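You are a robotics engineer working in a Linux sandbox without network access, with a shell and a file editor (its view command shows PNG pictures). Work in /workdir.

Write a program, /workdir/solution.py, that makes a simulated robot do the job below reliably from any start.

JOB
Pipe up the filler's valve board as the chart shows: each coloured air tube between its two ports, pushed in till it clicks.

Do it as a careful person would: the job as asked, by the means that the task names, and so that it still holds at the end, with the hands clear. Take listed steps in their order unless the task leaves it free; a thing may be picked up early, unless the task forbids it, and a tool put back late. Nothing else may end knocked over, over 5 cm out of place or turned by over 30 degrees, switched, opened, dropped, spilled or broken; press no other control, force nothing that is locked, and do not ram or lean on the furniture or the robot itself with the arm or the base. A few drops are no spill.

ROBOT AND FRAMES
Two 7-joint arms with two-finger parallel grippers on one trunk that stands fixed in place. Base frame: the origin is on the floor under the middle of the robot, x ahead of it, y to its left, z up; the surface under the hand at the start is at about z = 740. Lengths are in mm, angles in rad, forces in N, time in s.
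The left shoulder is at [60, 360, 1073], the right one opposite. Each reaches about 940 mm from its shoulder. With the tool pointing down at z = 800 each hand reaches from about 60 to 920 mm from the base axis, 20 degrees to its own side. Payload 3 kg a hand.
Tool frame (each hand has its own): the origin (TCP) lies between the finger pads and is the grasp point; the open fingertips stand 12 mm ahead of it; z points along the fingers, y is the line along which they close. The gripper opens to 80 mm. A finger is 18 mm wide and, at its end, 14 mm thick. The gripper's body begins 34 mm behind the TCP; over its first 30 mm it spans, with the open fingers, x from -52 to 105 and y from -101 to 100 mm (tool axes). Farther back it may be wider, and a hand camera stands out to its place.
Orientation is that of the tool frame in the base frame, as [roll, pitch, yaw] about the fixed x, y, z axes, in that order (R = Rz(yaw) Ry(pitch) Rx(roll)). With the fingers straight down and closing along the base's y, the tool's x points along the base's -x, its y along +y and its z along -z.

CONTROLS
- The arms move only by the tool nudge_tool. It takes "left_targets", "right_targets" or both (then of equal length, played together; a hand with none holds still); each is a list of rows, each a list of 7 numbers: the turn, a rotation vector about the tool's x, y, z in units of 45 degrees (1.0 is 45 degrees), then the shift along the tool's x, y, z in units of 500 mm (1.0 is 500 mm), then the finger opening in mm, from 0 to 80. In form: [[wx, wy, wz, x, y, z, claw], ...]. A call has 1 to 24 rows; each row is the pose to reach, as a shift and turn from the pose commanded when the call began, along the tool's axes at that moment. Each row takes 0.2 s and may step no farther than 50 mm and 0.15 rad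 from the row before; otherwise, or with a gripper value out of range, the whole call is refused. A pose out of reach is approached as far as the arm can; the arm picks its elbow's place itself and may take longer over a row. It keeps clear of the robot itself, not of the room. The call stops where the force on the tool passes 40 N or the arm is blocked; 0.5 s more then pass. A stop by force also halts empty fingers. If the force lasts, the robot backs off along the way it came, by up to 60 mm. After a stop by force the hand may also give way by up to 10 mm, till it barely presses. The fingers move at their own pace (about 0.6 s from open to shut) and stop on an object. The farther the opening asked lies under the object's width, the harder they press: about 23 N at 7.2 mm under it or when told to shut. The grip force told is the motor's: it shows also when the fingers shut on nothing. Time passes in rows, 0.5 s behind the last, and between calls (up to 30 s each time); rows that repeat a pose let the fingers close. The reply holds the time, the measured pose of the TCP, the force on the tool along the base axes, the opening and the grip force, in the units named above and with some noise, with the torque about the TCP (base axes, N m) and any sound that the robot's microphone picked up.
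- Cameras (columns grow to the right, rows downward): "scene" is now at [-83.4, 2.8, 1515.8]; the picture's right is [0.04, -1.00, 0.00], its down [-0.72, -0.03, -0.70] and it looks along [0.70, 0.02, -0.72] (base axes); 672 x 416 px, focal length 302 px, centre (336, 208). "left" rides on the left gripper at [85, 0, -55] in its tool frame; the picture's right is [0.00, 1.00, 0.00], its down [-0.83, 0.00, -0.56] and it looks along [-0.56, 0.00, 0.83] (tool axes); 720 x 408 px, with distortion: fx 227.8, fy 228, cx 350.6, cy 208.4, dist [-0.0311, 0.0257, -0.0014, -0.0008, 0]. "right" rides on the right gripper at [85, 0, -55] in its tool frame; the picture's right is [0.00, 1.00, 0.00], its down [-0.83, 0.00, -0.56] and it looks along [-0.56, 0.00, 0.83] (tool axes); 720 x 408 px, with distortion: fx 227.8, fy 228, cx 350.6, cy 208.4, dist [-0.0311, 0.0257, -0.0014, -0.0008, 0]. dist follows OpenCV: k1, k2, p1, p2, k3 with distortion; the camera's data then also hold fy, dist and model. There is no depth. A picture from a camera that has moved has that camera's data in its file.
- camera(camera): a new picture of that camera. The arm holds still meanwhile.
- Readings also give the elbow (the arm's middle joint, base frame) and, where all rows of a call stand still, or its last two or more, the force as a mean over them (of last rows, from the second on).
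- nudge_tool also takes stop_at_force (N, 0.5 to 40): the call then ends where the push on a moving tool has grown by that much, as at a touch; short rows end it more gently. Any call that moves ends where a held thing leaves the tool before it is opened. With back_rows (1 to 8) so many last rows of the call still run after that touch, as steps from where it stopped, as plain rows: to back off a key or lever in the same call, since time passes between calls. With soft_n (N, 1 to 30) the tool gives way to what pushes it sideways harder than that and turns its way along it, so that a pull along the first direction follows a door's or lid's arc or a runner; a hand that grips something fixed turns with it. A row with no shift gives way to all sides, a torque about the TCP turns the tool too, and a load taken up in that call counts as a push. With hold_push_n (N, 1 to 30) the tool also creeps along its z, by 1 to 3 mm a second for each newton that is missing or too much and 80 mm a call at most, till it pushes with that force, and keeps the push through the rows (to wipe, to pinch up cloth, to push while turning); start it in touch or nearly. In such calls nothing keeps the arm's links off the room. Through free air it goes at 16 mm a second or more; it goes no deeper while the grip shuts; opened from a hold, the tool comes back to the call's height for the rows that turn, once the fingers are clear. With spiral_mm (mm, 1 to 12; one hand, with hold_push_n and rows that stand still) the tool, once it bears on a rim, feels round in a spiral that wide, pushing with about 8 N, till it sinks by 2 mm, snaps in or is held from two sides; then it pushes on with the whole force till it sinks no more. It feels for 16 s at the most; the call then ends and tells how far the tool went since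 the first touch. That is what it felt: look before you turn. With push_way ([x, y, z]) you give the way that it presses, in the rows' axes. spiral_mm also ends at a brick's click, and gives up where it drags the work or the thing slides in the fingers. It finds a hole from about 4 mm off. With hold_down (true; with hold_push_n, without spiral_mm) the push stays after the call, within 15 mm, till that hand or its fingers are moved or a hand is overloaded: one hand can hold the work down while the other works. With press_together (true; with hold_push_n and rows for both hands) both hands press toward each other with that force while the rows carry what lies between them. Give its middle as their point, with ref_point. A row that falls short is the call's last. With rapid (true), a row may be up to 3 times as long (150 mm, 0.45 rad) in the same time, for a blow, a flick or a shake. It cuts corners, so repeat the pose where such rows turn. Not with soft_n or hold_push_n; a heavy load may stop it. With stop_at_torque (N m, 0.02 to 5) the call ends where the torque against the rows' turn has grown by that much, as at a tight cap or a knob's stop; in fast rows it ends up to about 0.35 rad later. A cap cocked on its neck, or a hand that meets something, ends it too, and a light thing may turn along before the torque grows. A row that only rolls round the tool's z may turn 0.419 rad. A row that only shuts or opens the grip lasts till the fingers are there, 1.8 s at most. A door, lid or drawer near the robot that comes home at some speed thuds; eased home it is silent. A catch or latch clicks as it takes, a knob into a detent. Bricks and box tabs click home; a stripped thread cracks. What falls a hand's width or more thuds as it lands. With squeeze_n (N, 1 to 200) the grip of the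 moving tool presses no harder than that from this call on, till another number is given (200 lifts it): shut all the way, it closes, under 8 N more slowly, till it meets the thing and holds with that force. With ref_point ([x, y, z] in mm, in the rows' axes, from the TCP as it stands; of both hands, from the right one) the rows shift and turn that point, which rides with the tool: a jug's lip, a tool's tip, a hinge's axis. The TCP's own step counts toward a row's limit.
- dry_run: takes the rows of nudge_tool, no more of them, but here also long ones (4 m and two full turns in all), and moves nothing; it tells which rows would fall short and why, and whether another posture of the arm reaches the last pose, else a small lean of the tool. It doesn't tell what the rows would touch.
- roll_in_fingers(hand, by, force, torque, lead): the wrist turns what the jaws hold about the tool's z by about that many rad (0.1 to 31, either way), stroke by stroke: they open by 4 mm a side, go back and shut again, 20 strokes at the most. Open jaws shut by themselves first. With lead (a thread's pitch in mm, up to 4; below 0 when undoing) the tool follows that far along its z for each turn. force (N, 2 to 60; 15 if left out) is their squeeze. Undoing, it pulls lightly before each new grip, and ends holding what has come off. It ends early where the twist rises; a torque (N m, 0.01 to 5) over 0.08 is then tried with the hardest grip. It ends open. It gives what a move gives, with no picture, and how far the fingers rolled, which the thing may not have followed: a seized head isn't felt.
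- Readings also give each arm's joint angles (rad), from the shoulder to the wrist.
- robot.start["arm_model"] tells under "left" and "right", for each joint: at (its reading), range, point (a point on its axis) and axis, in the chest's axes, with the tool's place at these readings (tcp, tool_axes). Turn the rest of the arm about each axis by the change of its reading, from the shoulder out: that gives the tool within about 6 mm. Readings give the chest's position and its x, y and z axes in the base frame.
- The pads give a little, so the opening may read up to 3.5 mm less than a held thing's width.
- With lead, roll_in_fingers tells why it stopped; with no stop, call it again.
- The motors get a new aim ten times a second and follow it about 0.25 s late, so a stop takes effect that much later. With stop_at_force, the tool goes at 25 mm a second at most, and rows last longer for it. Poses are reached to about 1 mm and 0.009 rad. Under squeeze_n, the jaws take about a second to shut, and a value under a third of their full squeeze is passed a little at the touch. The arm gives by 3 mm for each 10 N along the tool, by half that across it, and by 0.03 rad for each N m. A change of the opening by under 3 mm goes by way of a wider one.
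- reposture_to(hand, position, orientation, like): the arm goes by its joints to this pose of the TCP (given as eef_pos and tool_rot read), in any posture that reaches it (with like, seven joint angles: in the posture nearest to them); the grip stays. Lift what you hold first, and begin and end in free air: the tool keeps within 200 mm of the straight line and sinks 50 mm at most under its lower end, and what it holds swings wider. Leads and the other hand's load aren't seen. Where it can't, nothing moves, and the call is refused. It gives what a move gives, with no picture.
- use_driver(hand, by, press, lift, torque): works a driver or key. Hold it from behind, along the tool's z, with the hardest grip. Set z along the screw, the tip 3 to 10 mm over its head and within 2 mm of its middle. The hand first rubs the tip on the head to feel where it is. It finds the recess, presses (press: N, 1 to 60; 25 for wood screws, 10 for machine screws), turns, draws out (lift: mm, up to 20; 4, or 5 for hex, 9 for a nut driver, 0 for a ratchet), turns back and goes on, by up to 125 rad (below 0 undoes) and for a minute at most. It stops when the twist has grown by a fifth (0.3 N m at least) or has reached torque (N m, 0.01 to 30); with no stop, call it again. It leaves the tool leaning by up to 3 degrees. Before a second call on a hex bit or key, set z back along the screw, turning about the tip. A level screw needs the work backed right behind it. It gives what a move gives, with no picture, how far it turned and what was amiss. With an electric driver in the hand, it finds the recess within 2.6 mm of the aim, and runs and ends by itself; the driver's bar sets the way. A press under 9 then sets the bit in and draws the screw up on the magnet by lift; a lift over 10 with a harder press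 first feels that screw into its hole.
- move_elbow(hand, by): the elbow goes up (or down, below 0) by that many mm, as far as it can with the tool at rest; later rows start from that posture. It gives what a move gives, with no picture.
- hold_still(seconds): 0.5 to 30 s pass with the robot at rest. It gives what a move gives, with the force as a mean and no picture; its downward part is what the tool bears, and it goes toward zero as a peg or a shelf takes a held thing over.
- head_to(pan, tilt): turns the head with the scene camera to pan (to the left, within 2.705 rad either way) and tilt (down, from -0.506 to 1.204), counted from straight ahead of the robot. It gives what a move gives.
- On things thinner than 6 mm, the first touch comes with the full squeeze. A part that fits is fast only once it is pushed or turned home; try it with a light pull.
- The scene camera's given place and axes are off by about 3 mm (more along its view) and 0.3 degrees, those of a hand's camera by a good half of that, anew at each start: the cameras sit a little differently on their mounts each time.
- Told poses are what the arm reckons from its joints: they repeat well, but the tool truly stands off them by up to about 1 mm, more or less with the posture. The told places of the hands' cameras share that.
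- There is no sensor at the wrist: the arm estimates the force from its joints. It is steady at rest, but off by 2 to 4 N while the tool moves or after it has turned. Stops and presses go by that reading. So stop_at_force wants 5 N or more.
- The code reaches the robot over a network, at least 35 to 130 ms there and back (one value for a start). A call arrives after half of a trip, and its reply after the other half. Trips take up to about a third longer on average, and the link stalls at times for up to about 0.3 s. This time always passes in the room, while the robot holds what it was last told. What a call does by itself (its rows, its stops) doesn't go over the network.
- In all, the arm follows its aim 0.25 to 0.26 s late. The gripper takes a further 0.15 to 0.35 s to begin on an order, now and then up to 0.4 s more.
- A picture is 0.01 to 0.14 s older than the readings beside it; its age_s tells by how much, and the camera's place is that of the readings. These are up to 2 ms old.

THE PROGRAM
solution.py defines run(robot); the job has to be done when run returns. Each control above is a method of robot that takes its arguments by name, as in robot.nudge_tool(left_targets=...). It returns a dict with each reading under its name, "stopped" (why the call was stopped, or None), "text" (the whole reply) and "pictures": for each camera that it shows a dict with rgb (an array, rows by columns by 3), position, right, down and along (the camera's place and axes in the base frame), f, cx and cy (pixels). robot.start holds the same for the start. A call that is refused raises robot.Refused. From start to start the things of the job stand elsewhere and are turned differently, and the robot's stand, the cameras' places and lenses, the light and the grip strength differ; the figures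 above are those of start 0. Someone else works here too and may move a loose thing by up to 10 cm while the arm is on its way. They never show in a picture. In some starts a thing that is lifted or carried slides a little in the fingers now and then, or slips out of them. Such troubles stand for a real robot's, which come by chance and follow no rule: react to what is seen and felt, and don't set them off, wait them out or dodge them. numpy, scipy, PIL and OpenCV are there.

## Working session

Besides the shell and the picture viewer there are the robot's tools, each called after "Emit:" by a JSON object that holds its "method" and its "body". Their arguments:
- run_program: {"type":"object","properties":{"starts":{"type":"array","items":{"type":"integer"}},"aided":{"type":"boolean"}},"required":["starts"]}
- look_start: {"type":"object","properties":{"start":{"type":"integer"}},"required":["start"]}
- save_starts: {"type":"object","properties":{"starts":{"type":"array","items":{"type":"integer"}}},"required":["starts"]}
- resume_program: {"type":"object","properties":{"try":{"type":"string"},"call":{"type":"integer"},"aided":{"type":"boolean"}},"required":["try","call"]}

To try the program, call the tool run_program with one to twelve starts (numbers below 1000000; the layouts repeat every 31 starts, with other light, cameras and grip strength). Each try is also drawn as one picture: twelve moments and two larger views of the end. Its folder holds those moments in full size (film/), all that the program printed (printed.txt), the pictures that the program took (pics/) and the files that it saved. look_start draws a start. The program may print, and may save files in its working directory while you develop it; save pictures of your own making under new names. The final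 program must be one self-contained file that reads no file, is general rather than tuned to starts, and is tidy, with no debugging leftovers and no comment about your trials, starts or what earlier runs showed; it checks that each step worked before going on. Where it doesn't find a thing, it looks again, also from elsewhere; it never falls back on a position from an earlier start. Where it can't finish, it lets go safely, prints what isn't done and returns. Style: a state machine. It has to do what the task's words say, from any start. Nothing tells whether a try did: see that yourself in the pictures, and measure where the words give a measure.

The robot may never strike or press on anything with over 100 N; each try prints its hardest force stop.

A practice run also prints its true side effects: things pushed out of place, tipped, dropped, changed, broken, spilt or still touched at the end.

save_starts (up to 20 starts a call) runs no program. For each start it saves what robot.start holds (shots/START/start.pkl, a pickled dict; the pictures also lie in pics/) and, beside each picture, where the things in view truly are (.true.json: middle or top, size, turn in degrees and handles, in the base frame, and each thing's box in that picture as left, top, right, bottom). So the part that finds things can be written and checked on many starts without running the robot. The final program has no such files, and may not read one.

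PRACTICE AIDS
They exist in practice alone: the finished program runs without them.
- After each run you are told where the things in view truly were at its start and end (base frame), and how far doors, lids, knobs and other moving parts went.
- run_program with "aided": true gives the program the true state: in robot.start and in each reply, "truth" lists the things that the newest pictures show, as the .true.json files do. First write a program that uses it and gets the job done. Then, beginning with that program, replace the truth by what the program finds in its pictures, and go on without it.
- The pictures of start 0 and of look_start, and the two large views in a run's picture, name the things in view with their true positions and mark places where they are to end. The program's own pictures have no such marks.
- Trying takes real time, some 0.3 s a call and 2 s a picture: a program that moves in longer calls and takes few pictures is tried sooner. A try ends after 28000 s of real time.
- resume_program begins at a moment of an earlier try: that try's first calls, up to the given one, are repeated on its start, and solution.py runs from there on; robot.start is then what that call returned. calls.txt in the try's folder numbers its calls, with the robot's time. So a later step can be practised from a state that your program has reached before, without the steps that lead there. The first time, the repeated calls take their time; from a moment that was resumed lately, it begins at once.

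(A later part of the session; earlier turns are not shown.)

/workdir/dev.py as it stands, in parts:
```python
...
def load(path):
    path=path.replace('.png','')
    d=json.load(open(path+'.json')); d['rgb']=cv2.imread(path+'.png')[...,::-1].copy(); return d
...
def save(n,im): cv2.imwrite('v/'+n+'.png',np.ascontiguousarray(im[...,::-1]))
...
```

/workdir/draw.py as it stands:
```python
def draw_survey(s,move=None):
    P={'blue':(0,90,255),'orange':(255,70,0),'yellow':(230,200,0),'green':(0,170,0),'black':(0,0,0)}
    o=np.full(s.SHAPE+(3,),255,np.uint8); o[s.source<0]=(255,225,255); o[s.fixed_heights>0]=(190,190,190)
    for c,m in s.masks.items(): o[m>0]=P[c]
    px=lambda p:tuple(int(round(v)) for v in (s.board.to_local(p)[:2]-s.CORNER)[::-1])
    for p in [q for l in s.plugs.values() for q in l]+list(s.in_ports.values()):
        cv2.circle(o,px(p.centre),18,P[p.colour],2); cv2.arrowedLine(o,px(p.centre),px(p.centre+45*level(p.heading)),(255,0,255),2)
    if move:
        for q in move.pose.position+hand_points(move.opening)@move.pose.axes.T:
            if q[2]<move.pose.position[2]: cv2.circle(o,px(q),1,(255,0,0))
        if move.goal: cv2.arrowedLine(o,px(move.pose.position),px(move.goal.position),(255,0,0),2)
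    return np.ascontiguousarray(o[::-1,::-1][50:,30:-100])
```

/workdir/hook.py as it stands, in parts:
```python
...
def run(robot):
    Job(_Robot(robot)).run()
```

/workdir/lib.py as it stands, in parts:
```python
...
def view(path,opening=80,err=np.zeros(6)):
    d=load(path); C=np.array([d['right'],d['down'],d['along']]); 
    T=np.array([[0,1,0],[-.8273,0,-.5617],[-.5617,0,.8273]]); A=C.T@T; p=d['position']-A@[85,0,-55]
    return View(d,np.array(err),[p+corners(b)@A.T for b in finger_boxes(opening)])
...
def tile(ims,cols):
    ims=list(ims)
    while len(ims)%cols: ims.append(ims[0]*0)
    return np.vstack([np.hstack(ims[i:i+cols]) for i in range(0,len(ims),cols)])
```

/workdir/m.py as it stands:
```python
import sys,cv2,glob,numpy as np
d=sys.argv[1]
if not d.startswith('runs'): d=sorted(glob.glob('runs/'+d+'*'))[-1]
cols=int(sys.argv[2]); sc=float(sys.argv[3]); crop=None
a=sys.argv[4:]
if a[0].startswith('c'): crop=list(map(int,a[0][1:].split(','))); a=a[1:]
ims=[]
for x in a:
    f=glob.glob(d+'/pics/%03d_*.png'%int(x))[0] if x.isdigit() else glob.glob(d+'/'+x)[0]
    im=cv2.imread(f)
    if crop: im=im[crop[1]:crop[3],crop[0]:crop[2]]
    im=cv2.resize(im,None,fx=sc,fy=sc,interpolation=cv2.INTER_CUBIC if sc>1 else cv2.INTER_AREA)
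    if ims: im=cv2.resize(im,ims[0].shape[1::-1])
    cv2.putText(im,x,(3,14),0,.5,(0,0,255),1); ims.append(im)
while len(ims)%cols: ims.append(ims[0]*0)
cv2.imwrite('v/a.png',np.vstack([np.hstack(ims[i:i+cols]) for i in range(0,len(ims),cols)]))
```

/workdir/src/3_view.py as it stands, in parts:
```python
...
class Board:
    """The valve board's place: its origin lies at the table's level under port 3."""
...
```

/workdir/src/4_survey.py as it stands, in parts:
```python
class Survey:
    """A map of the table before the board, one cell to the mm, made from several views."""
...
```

```bash
cd /workdir; head -n 75 runs/007_start0/log.txt | cut -c1-190
```

```text
[28 42] measure_ports Board(origin=array([759.1,   5.9, 740.9]), heading=np.float64(0.02814445690241459)) [array([-0.7,  0.9,  1.2,  0.2, -0.3,  0.4]), array([ 1.5,  0.1,  0.3,  0. ,  0.1, -
[33 51] study_chart {'blue': 'R1', 'orange': 'A3', 'yellow': 'B2', 'green': '4D', 'black': '5C'}
[43 66] in  clicked 0 lying 22222 -> rake left black None [745. 216. 756.] h0 t25 0 [577. 216. 755.] h0 t15 cpu 0.1
[64 108] in  clicked 0 lying 22222 -> rake left green None [ 706. -164.  756.] h0 t25 0 [ 579. -164.  755.] h0 t15 cpu 0.1
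[86 149] in  clicked 0 lying 22222 -> rake left green None [622.  71. 756.] h0 t25 0 [544.  71. 755.] h0 t17 cpu 0.1
[108 187] in  clicked 0 lying 22222 -> shift left black None [574. 254. 752.] h106 t0 20 [382.  36. 755.] h106 t0 cpu 0.1
[115 198]    nudge_tool stopped: stopped in row 1 (left hand): the force on the tool passed its limit at 40 N (the readings are from after the stop); the commanded pose is now the measured o
[137 241] in  clicked 0 lying 22222 -> pick_up left green 4 [548. 151. 756.] h86 t20 38  cpu 0.1
[145 257] pick_up EXC Trouble('the fingers did not shut on the green plug alone') [547. 151. 756.] h84 t20 w 18.8
[147 260]    recover done 0
[158 278] in  clicked 0 lying 22222 -> rake left green None [580.  76. 756.] h0 t25 0 [502.  76. 755.] h0 t17 cpu 0.2
[180 316] in  clicked 0 lying 22222 -> rake left green None [530.  76. 756.] h0 t25 0 [452.  76. 755.] h0 t17 cpu 0.2
[205 357] in  clicked 0 lying 22222 -> pick_up right green 4 [ 580. -206.  756.] h-65 t20 32  cpu 0.1
[209 362] pick_up EXC Trouble('there is no room for the hand at the green plug') [ 580. -206.  826.] h-65 t20 w 79.9
[210 364]    recover done 0
[219 378] in  clicked 0 lying 22222 -> pick_up right green 4 [ 580. -206.  756.] h-63 t20 32  cpu 0.1
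[223 384] pick_up EXC Trouble('there is no room for the hand at the green plug') [ 580. -206.  826.] h-63 t20 w 79.9
[224 386]    recover done 0
[233 401] in  clicked 0 lying 22222 -> rake left green None [471.  76. 756.] h0 t25 0 [393.  76. 755.] h0 t17 cpu 0.2
[259 444] in  clicked 0 lying 22222 -> pick_up right green 4 [ 563. -177.  756.] h-46 t20 32  cpu 0.1
[263 449] pick_up EXC Trouble('there is no room for the hand at the green plug') [ 563. -177.  826.] h-46 t20 w 79.9
[264 451]    recover done 0
[273 466] in  clicked 0 lying 22222 -> pick_up right green 4 [ 564. -177.  756.] h-46 t20 32  cpu 0.1
[277 472] pick_up EXC Trouble('there is no room for the hand at the green plug') [ 564. -177.  826.] h-46 t20 w 79.9
[278 474]    recover done 0
[287 489] in  clicked 0 lying 22222 -> rake left green None [415.  86. 756.] h0 t25 0 [347.  86. 755.] h0 t18 cpu 0.2
[314 535] in  clicked 0 lying 22222 -> rake left green None [498. -96. 756.] h30 t25 0 [ 431. -135.  755.] h30 t17 cpu 0.2
[336 570] in  clicked 0 lying 22222 -> rake left green None [ 445. -135.  756.] h0 t25 0 [ 367. -136.  755.] h0 t17 cpu 0.1
[344 583]    nudge_tool stopped: stopped in row 7 (left hand): the force on the tool passed its limit at 40 N (the readings are from after the stop); the commanded pose is now the measured o
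[359 608] in  clicked 0 lying 22222 -> shift left green None [380. 115. 752.] h98 t0 20 [447.  36. 755.] h98 t0 cpu 0.1
[386 652] in  clicked 0 lying 22222 -> pick_up left green 4 [444.  95. 756.] h93 t20 32  cpu 0.1
[396 665]   held [ 1.3  0.2 -9.1] pitch 8.0 s0.85 w14.0 err [-2.2 -0.2 -1.3] tilt 90
[403 677]   held [  1.3  -0.2 -10.3] pitch 6.8 s0.64 w14.0 err [-1.7 -0.2 -1.6] tilt 90
[406 697]    nudge_tool stopped: stopped in row 3 (left hand): it sank and bears again, or is held from two sides; the commanded pose is now the measured one ['heard: snap']
[410 702]    push_home done 1
[422 723] in 4 clicked 1 lying 22212 -> pick_up right green D [392. 121. 756.] h-213 t20 32  cpu 0.0
[432 736]   held [ 0.6 -0.5 -8.7] pitch 9.2 s0.78 w14.0 err [-1.5 -0.3 -0.3] tilt 91
[438 745]   held [ 0.1 -0.1 -9.7] pitch 9.6 s0.65 w14.1 err [-2.3  0.8 -1.1] tilt 91
[438 745] aim EXC Trouble('the green plug has slid in the fingers') [ 692. -203.  828.] h0 t20 w 14.1
[445 756]    recover done 1
[456 775] in 4 clicked 1 lying 22212 -> pick_up right green D [ 432. -205.  756.] h-102 t20 32  cpu 0.0
[466 789]   held [ -0.1  -0.3 -10.6] pitch 7.2 s0.66 w14.0 err [-3.  -0.1 -1.3] tilt 90
[471 796]   held [  0.7  -0.2 -10.6] pitch 8.4 s0.63 w14.0 err [-1.8  1.2 -0.6] tilt 90
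[471 796] aim EXC Trouble('the green plug has slid in the fingers') [ 692. -203.  828.] h0 t20 w 14.0
[478 807]    recover done 1
[489 826] in 4 clicked 1 lying 22212 -> shift right green None [ 449. -175.  752.] h-97 t0 20 [ 485. -154.  755.] h-97 t0 cpu 0.1
[496 837]    nudge_tool stopped: stopped in row 2 (right hand): the force on the tool passed its limit at 40 N (the readings are from after the stop); the commanded pose is now the measured 
[515 866] in 4 clicked 1 lying 22212 -> pick_up right green D [ 473. -202.  756.] h-78 t20 32  cpu 0.0
[525 880]   held [  1.3  -0.1 -11.4] pitch 11.0 s0.62 w13.9 err [-3.5  0.8 -1.4] tilt 92
[529 886]   held [  1.7  -0.1 -11.5] pitch 15.2 s0.67 w13.9 err [-2.3  0.6 -1.2] tilt 95
[529 886] aim EXC Trouble('the green plug has slid in the fingers') [ 692. -203.  828.] h0 t20 w 13.9
[533 892]    nudge_tool stopped: stopped in row 11 (right hand): the force on the tool changed by as much as was asked; the commanded pose now lies on the row's line, as far along as the too
[536 896]    recover done 1
[547 915] in 4 clicked 1 lying 22212 -> shift right green None [ 463. -190.  752.] h-83 t0 20 [ 466. -162.  755.] h-83 t0 cpu 0.1
[553 925]    nudge_tool stopped: stopped in row 7 (right hand): the force on the tool passed its limit at 40 N (the readings are from after the stop); the commanded pose is now the measured 
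[573 956] in 4 clicked 1 lying 22212 -> pick_up right green D [ 459. -190.  756.] h-84 t20 32  cpu 0.0
[583 970]   held [  0.3  -0.2 -10.7] pitch 9.0 s0.63 w14.0 err [-3.3 -0.1 -1.4] tilt 91
[587 975]   held [  0.7   0.3 -10.3] pitch 10.4 s0.64 w14.0 err [-1.8  1.  -0.7] tilt 91
[587 975] aim EXC Trouble('the green plug has slid in the fingers') [ 692. -203.  828.] h0 t20 w 14.0
[594 987]    recover done 1
[605 1005] in 4 clicked 1 lying 22212 -> pick_up right green D [ 489. -219.  756.] h-73 t20 32  cpu 0.0
[616 1020]   held [  0.1   0.1 -10.9] pitch 6.0 s0.60 w14.0 err [-3.8  0.9 -1.9] tilt 90
[620 1025]   held [  1.   -0.1 -10.7] pitch 11.6 s0.64 w14.0 err [-1.7  1.1 -1.2] tilt 90
[620 1025] aim EXC Trouble('the green plug has slid in the fingers') [ 692. -203.  828.] h0 t20 w 14.0
[627 1036]    recover done 1
[638 1055] in 4 clicked 1 lying 22212 -> shift right green None [ 465. -173.  752.] h-84 t0 20 [ 488. -152.  755.] h-84 t0 cpu 0.1
[664 1095] in 4 clicked 1 lying 22212 -> shift right green None [ 473. -155.  752.] h-75 t0 20 [ 487. -152.  755.] h-75 t0 cpu 0.1
[690 1136] in 4 clicked 1 lying 22202 -> shift right green None [ 472. -125.  752.] h-96 t0 20 [617. -92. 755.] h-96 t0 cpu 0.1
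[716 1182] in 4 clicked 1 lying 22212 -> pick_up right green D [ 497. -176.  756.] h-80 t20 32  cpu 0.0
[726 1196]   held [  0.3  -0.1 -10.3] pitch 7.0 s0.61 w14.1 err [-3.5  0.6 -1.6] tilt 88
[730 1201]   held [  1.   -0.3 -10.1] pitch 6.8 s0.63 w14.0 err [-2.3  0.5 -2. ] tilt 88
[730 1201] aim EXC Trouble('the green plug has slid in the fingers') [ 692. -203.  828.] h0 t20 w 14.0
[737 1212]    recover done 1
[748 1230] in 4 clicked 1 lying 22212 -> shift right green None [ 523. -163.  752.] h-34 t0 20 [ 482. -155.  755.] h-34 t0 cpu 0.1
[774 1274] in 4 clicked 1 lying 22212 -> pick_up right green D [ 502. -205.  756.] h-62 t20 32  cpu 0.0
```

```bash
cd /workdir && python3 m.py 007_start0 3 0.48 s0043.png s0064.png s0086.png s0108.png s0137.png s0158.png s0180.png s0205.png s0259.png s0386.png s0422.png s0489.png; sed -n 108,120p runs/007_start0/calls.txt | cut -c1-250
```

```text
108 187.2 s reposture_to
109 189.2 s nudge_tool
110 191.8 s reposture_to
111 192.9 s reposture_to
112 193.7 s nudge_tool
113 194.9 s nudge_tool
114 196.9 s nudge_tool
115 198.1 s nudge_tool
116 199.6 s nudge_tool
117 201.0 s nudge_tool
118 213.2 s nudge_tool
119 213.9 s nudge_tool
120 214.8 s nudge_tool
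```

View /workdir/v/a.png

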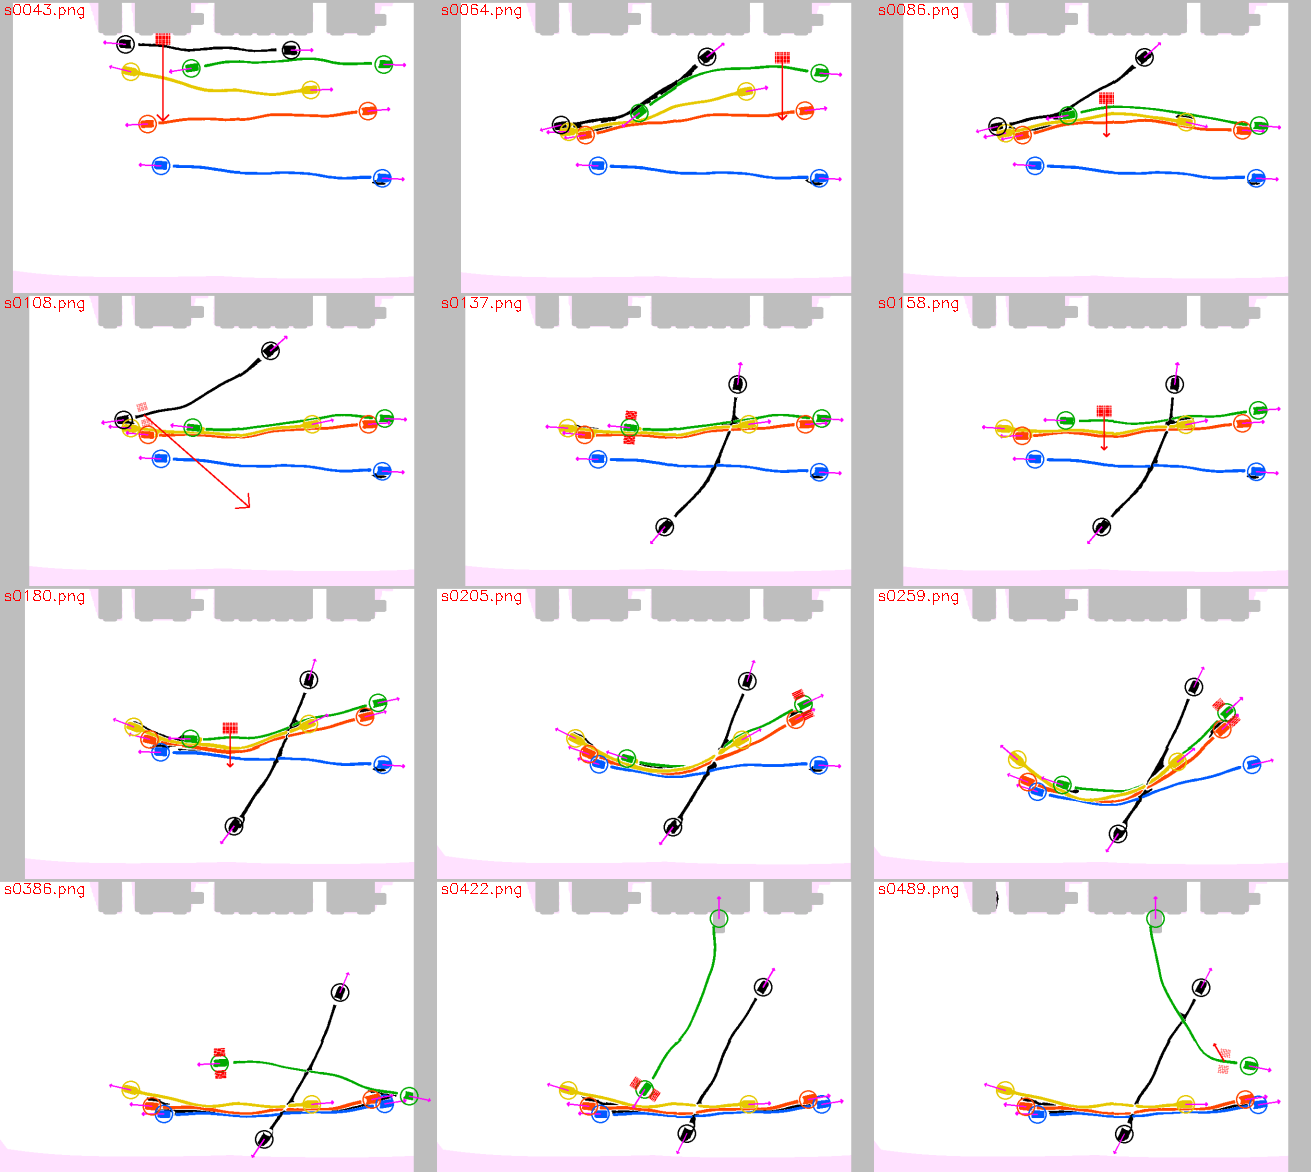

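```bash
cd /workdir && for d in runs/006_*; do echo $d $(stat -c %y $d/pics/000_left.png $d/pics/021_left.png $d/film.png 2>/dev/null| cut -c12-19); done; sed -n 66,92p runs/004_start0/calls.txt | tr '\n' ' '; echo; sed -n 400,422p runs/007_start0/calls.txt | tr '\n' ' '; echo; sed -n 60,78p runs/005_start0/calls.txt | tr '\n' ' '; python3 m.py 007_start0 6 1.5 c280,200,420,380 396 403 432 438 466 471 525 529 583 587 616 726
```

```text
runs/006_start11 00:00:00 00:00:00
runs/006_start25 00:00:00 00:00:00 00:00:00
runs/006_start30 00:00:00 00:00:00 00:00:00
runs/006_start7 00:00:00 00:00:00 00:00:00
66 55.8 s nudge_tool 67 55.9 s camera 68 57.1 s nudge_tool 69 57.2 s camera 70 58.4 s nudge_tool 71 58.5 s camera 72 59.7 s nudge_tool 73 59.8 s camera 74 61.0 s nudge_tool 75 61.1 s camera 76 62.4 s nudge_tool 77 62.4 s camera 78 63.6 s nudge_tool 79 65.9 s nudge_tool 80 66.0 s camera 81 67.2 s nudge_tool 82 67.3 s camera 83 70.5 s nudge_tool 84 70.6 s camera 
400 673.5 s reposture_to 401 675.2 s reposture_to 402 676.9 s reposture_to 403 677.0 s camera 404 678.5 s nudge_tool 405 679.7 s nudge_tool 406 697.1 s nudge_tool 407 698.8 s nudge_tool 408 699.6 s nudge_tool 409 701.0 s nudge_tool 410 702.4 s nudge_tool 411 703.9 s nudge_tool 412 705.9 s nudge_tool 413 710.4 s reposture_to 414 710.5 s camera 415 712.7 s reposture_to 416 712.8 s camera 417 714.9 s reposture_to 418 716.7 s reposture_to 419 716.8 s camera 420 719.0 s reposture_to 421 719.1 s camera 422 723.0 s reposture_to 
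60 77.7 s nudge_tool 61 79.2 s reposture_to 62 80.8 s nudge_tool 63 80.9 s camera 64 82.0 s nudge_tool 65 83.8 s nudge_tool 66 83.8 s camera 67 85.7 s nudge_tool 68 85.8 s camera 69 88.4 s nudge_tool 70 88.5 s camera 71 90.2 s nudge_tool 72 90.3 s camera 73 90.4 s camera 74 90.5 s camera 75 90.7 s camera Traceback (most recent call last):
  File "/workdir/m.py", line 9, in <module>
    f=glob.glob(d+'/pics/%03d_*.png'%int(x))[0] if x.isdigit() else glob.glob(d+'/'+x)[0]
      ~~~~~~~~~~~~~~~~~~~~~~~~~~~~~~~~~~~~~~^^^
IndexError: list index out of range
```

View /workdir/v/a.png

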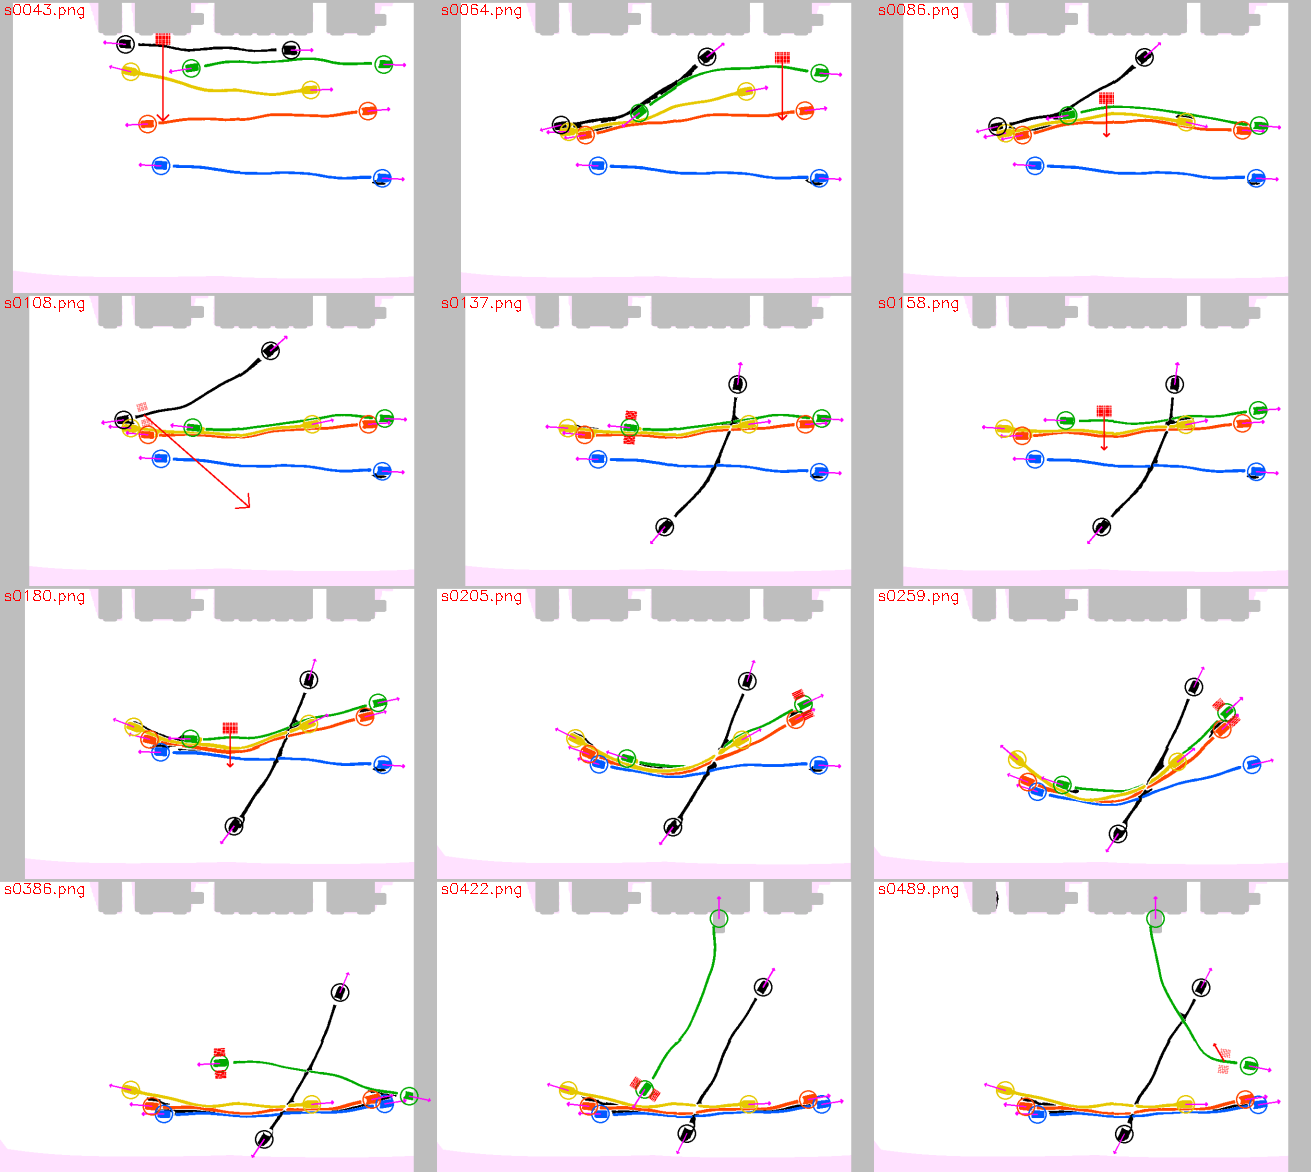

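```bash
cd /workdir && sed -i '1a import os; os.path.exists("v/a.png") and os.remove("v/a.png")' m.py; ls runs/007_start0/pics/*.png | wc -l; ls runs/007_start0/pics/ | grep png | sed 's/.png//;s/_left/l/;s/_right/r/' | sort -n | tr '\n' ' '; du -sh runs/007_start0; df -h . | tail -1
```

```text
307
000_scene 000l 000r 003l 007l 009l 015l 017l 025r 027r 032r 034r 040r 044r 046r 049l 051l 070l 072l 076r 078r 097l 099l 103r 105r 123l 125l 129r 131r 157l 159l 162r 164r 169l 181l 183l 186r 188r 205l 207l 210r 213r 233l 235l 238r 240r 245r 249r 251r 253l 255l 261r 264r 266r 268l 270l 291l 293l 296r 298r 303r 307r 309r 311l 313l 318r 322r 324r 326l 328l 349l 351l 354r 357r 372l 375l 378r 380r 397l 399l 402r 404r 425l 427l 430r 432r 436l 444l 451l 463l 465l 468r 470r 474r 482r 488r 499r 501r 503l 505l 510r 517r 522r 533r 536r 538l 540l 560r 562r 565l 567l 571r 578r 582r 593r 596r 598l 600l 620r 622r 624l 626l 631r 638r 642r 653r 655r 657l 659l 665r 672r 676r 687r 689r 691l 693l 714r 716r 718l 720l 741r 743r 745l 747l 767r 769r 771l 774l 778r 785r 789r 800r 802r 804l 806l 827r 829r 831l 833l 838r 845r 848r 860r 862r 864l 866l 873r 880r 883r 894r 896r 898l 900l 908r 915r 918r 929r 931r 933l 935l 956r 958r 960l 962l 983r 985r 987l 989l 994r 1001r 1004r 1016r 1018r 1020l 1022l 1042r 1044r 1046l 1048l 1053r 1061r 1065r 1076r 1078r 1080l 1082l 1102r 1104r 1106l 1108l 1129r 1131r 1133l 1135l 1155r 1157r 1159l 1161l 1182r 1184r 1186l 1188l 1208r 1210r 1212l 1214l 1235r 1237r 1239l 1241l 1246r 1253r 1257r 1268r 1270r 1272l 1274l 1279r 1286r 1289r 1301r 1303r 1305l 1307l 1327r 1329r 1331l 1333l 1353r 1355r 1357l 1359l 1380r 1382r 1384l 1386l 1391r 1398r 1402r 1413r 1415r 1417l 1419l 1439r 1442r 1444l 1446l 1466r 1468r 1470l 1472l 1493r 1495r 1497l 1499l 1520r 1522r 1524l 1526l 1546r 1548r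 1550l 1552l 1572r 1574r 1576l 1578l 1599r 1601r 1603l 1605l 1625r 1627r 1629l 1631l 1651r 1653r 1655l 1657l 1677r 1679r 1682l 1684l 1704r 1706r 1708l 1710l 113M	runs/007_start0
/dev/vda        252G  1.7G   80G   3% /
```

```bash
cd /workdir && cat >> dev.py <<'E'
def pics(run):
    import os
    d=run if run.startswith('runs') else sorted(glob.glob('runs/'+run+'*'))[-1]
    F=sorted((f for f in glob.glob(d+'/pics/*.png') if '/000_' not in f),key=lambda f:int(os.path.basename(f).split('_')[0]))
    N=[int(l.split()[0]) for l in open(d+'/calls.txt') if l.strip().endswith('camera')]
    return dict(zip(N[::-1],F[::-1]))
E
sed -i "s|f=glob.glob(d+'/pics/%03d_\*.png'%int(x))\[0\] if|f=__import__('dev').pics(d)[int(x)] if|" m.py; python3 m.py 007_start0 6 1.5 c280,200,420,380 396 403 432 438 466 471 525 529 583 587 616 726
```

```text
(no output)
```

View /workdir/v/a.png

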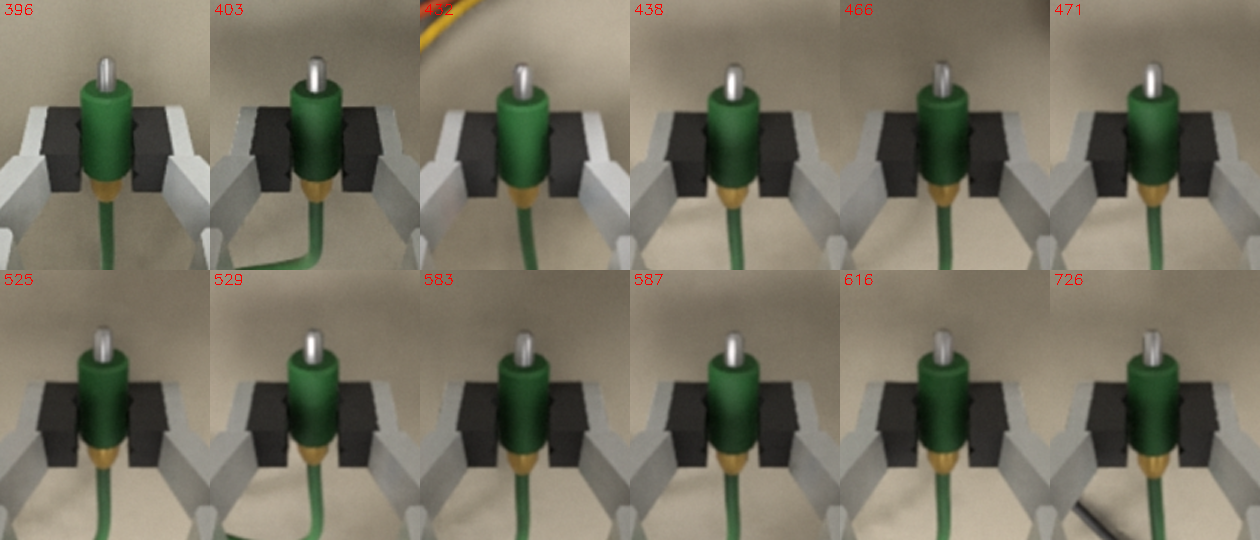

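```bash
cd /workdir && cat >> lib.py <<'E'
CHART={'blue':['R','1'],'orange':['A','3'],'yellow':['B','2'],'green':['4','D'],'black':['5','C']}
BOARDS=pickle.load(open('/workdir/boards.pkl','rb'))
def start_survey(i):
    b=BOARDS[i]; b=Board(np.array([b[0],b[1],740.]),0)
    return Survey(b,CHART,[view(f'/workdir/shots/{i}/pics/000_{h}') for h in('left','right')])
E
cat > t5.py <<'E'
from lib import *
print(BOARDS[0])
ims=[]
for i in range(31):
    S=start_survey(i); im=draw_survey(S)[20:450,80:]; cv2.putText(im,str(i),(5,420),0,1.5,(255,0,0),3)
    ims.append(cv2.resize(im,None,fx=.4,fy=.4,interpolation=cv2.INTER_AREA))
save('a',tile(ims,4))
E
python3 t5.py
```

```text
(array([756.57,   3.68]), np.float64(0.0))Traceback (most recent call last):
  File "/workdir/t5.py", line 5, in <module>
    S=start_survey(i); im=draw_survey(S)[20:450,80:]; cv2.putText(im,str(i),(5,420),0,1.5,(255,0,0),3)
  File "/workdir/lib.py", line 39, in start_survey
    b=BOARDS[i]; b=Board(np.array([b[0],b[1],740.]),0)
                         ~~~~~~~~^^^^^^^^^^^^^^^^^^
ValueError: setting an array element with a sequence. The requested array has an inhomogeneous shape after 1 dimensions. The detected shape was (3,) + inhomogeneous part.
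```

View /workdir/v/a.png

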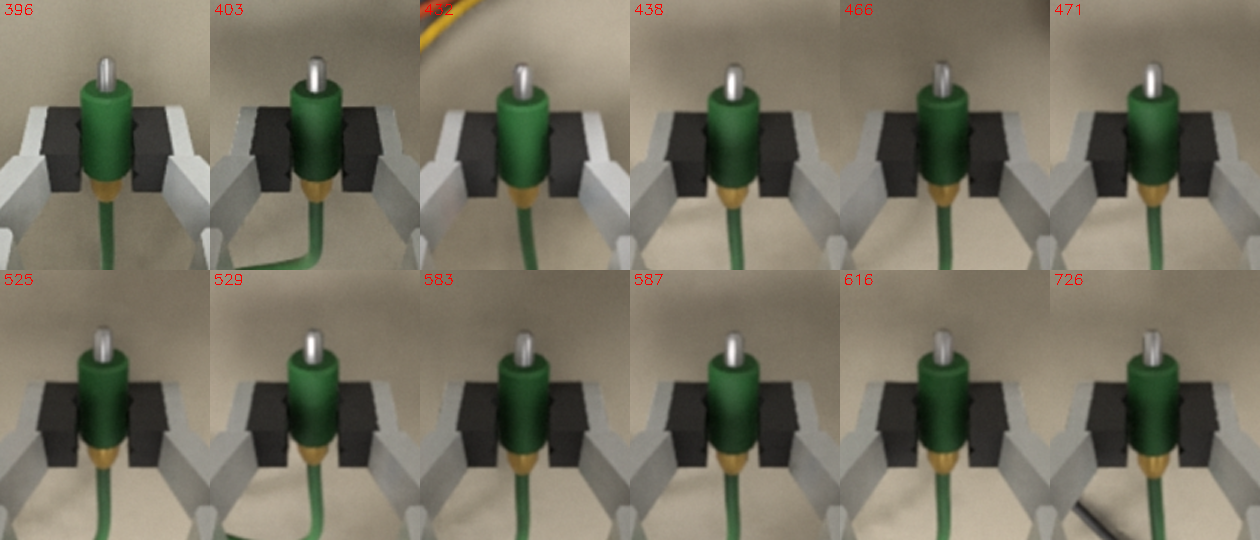

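```bash
cd /workdir && sed -i 's/b=BOARDS\[i\]; /b=BOARDS[i][0]; /' lib.py && echo "os.path.exists('/workdir/v/a.png') and os.remove('/workdir/v/a.png')" >> lib.py && python3 t5.py
```

```text
(array([756.57,   3.68]), np.float64(0.0))
```

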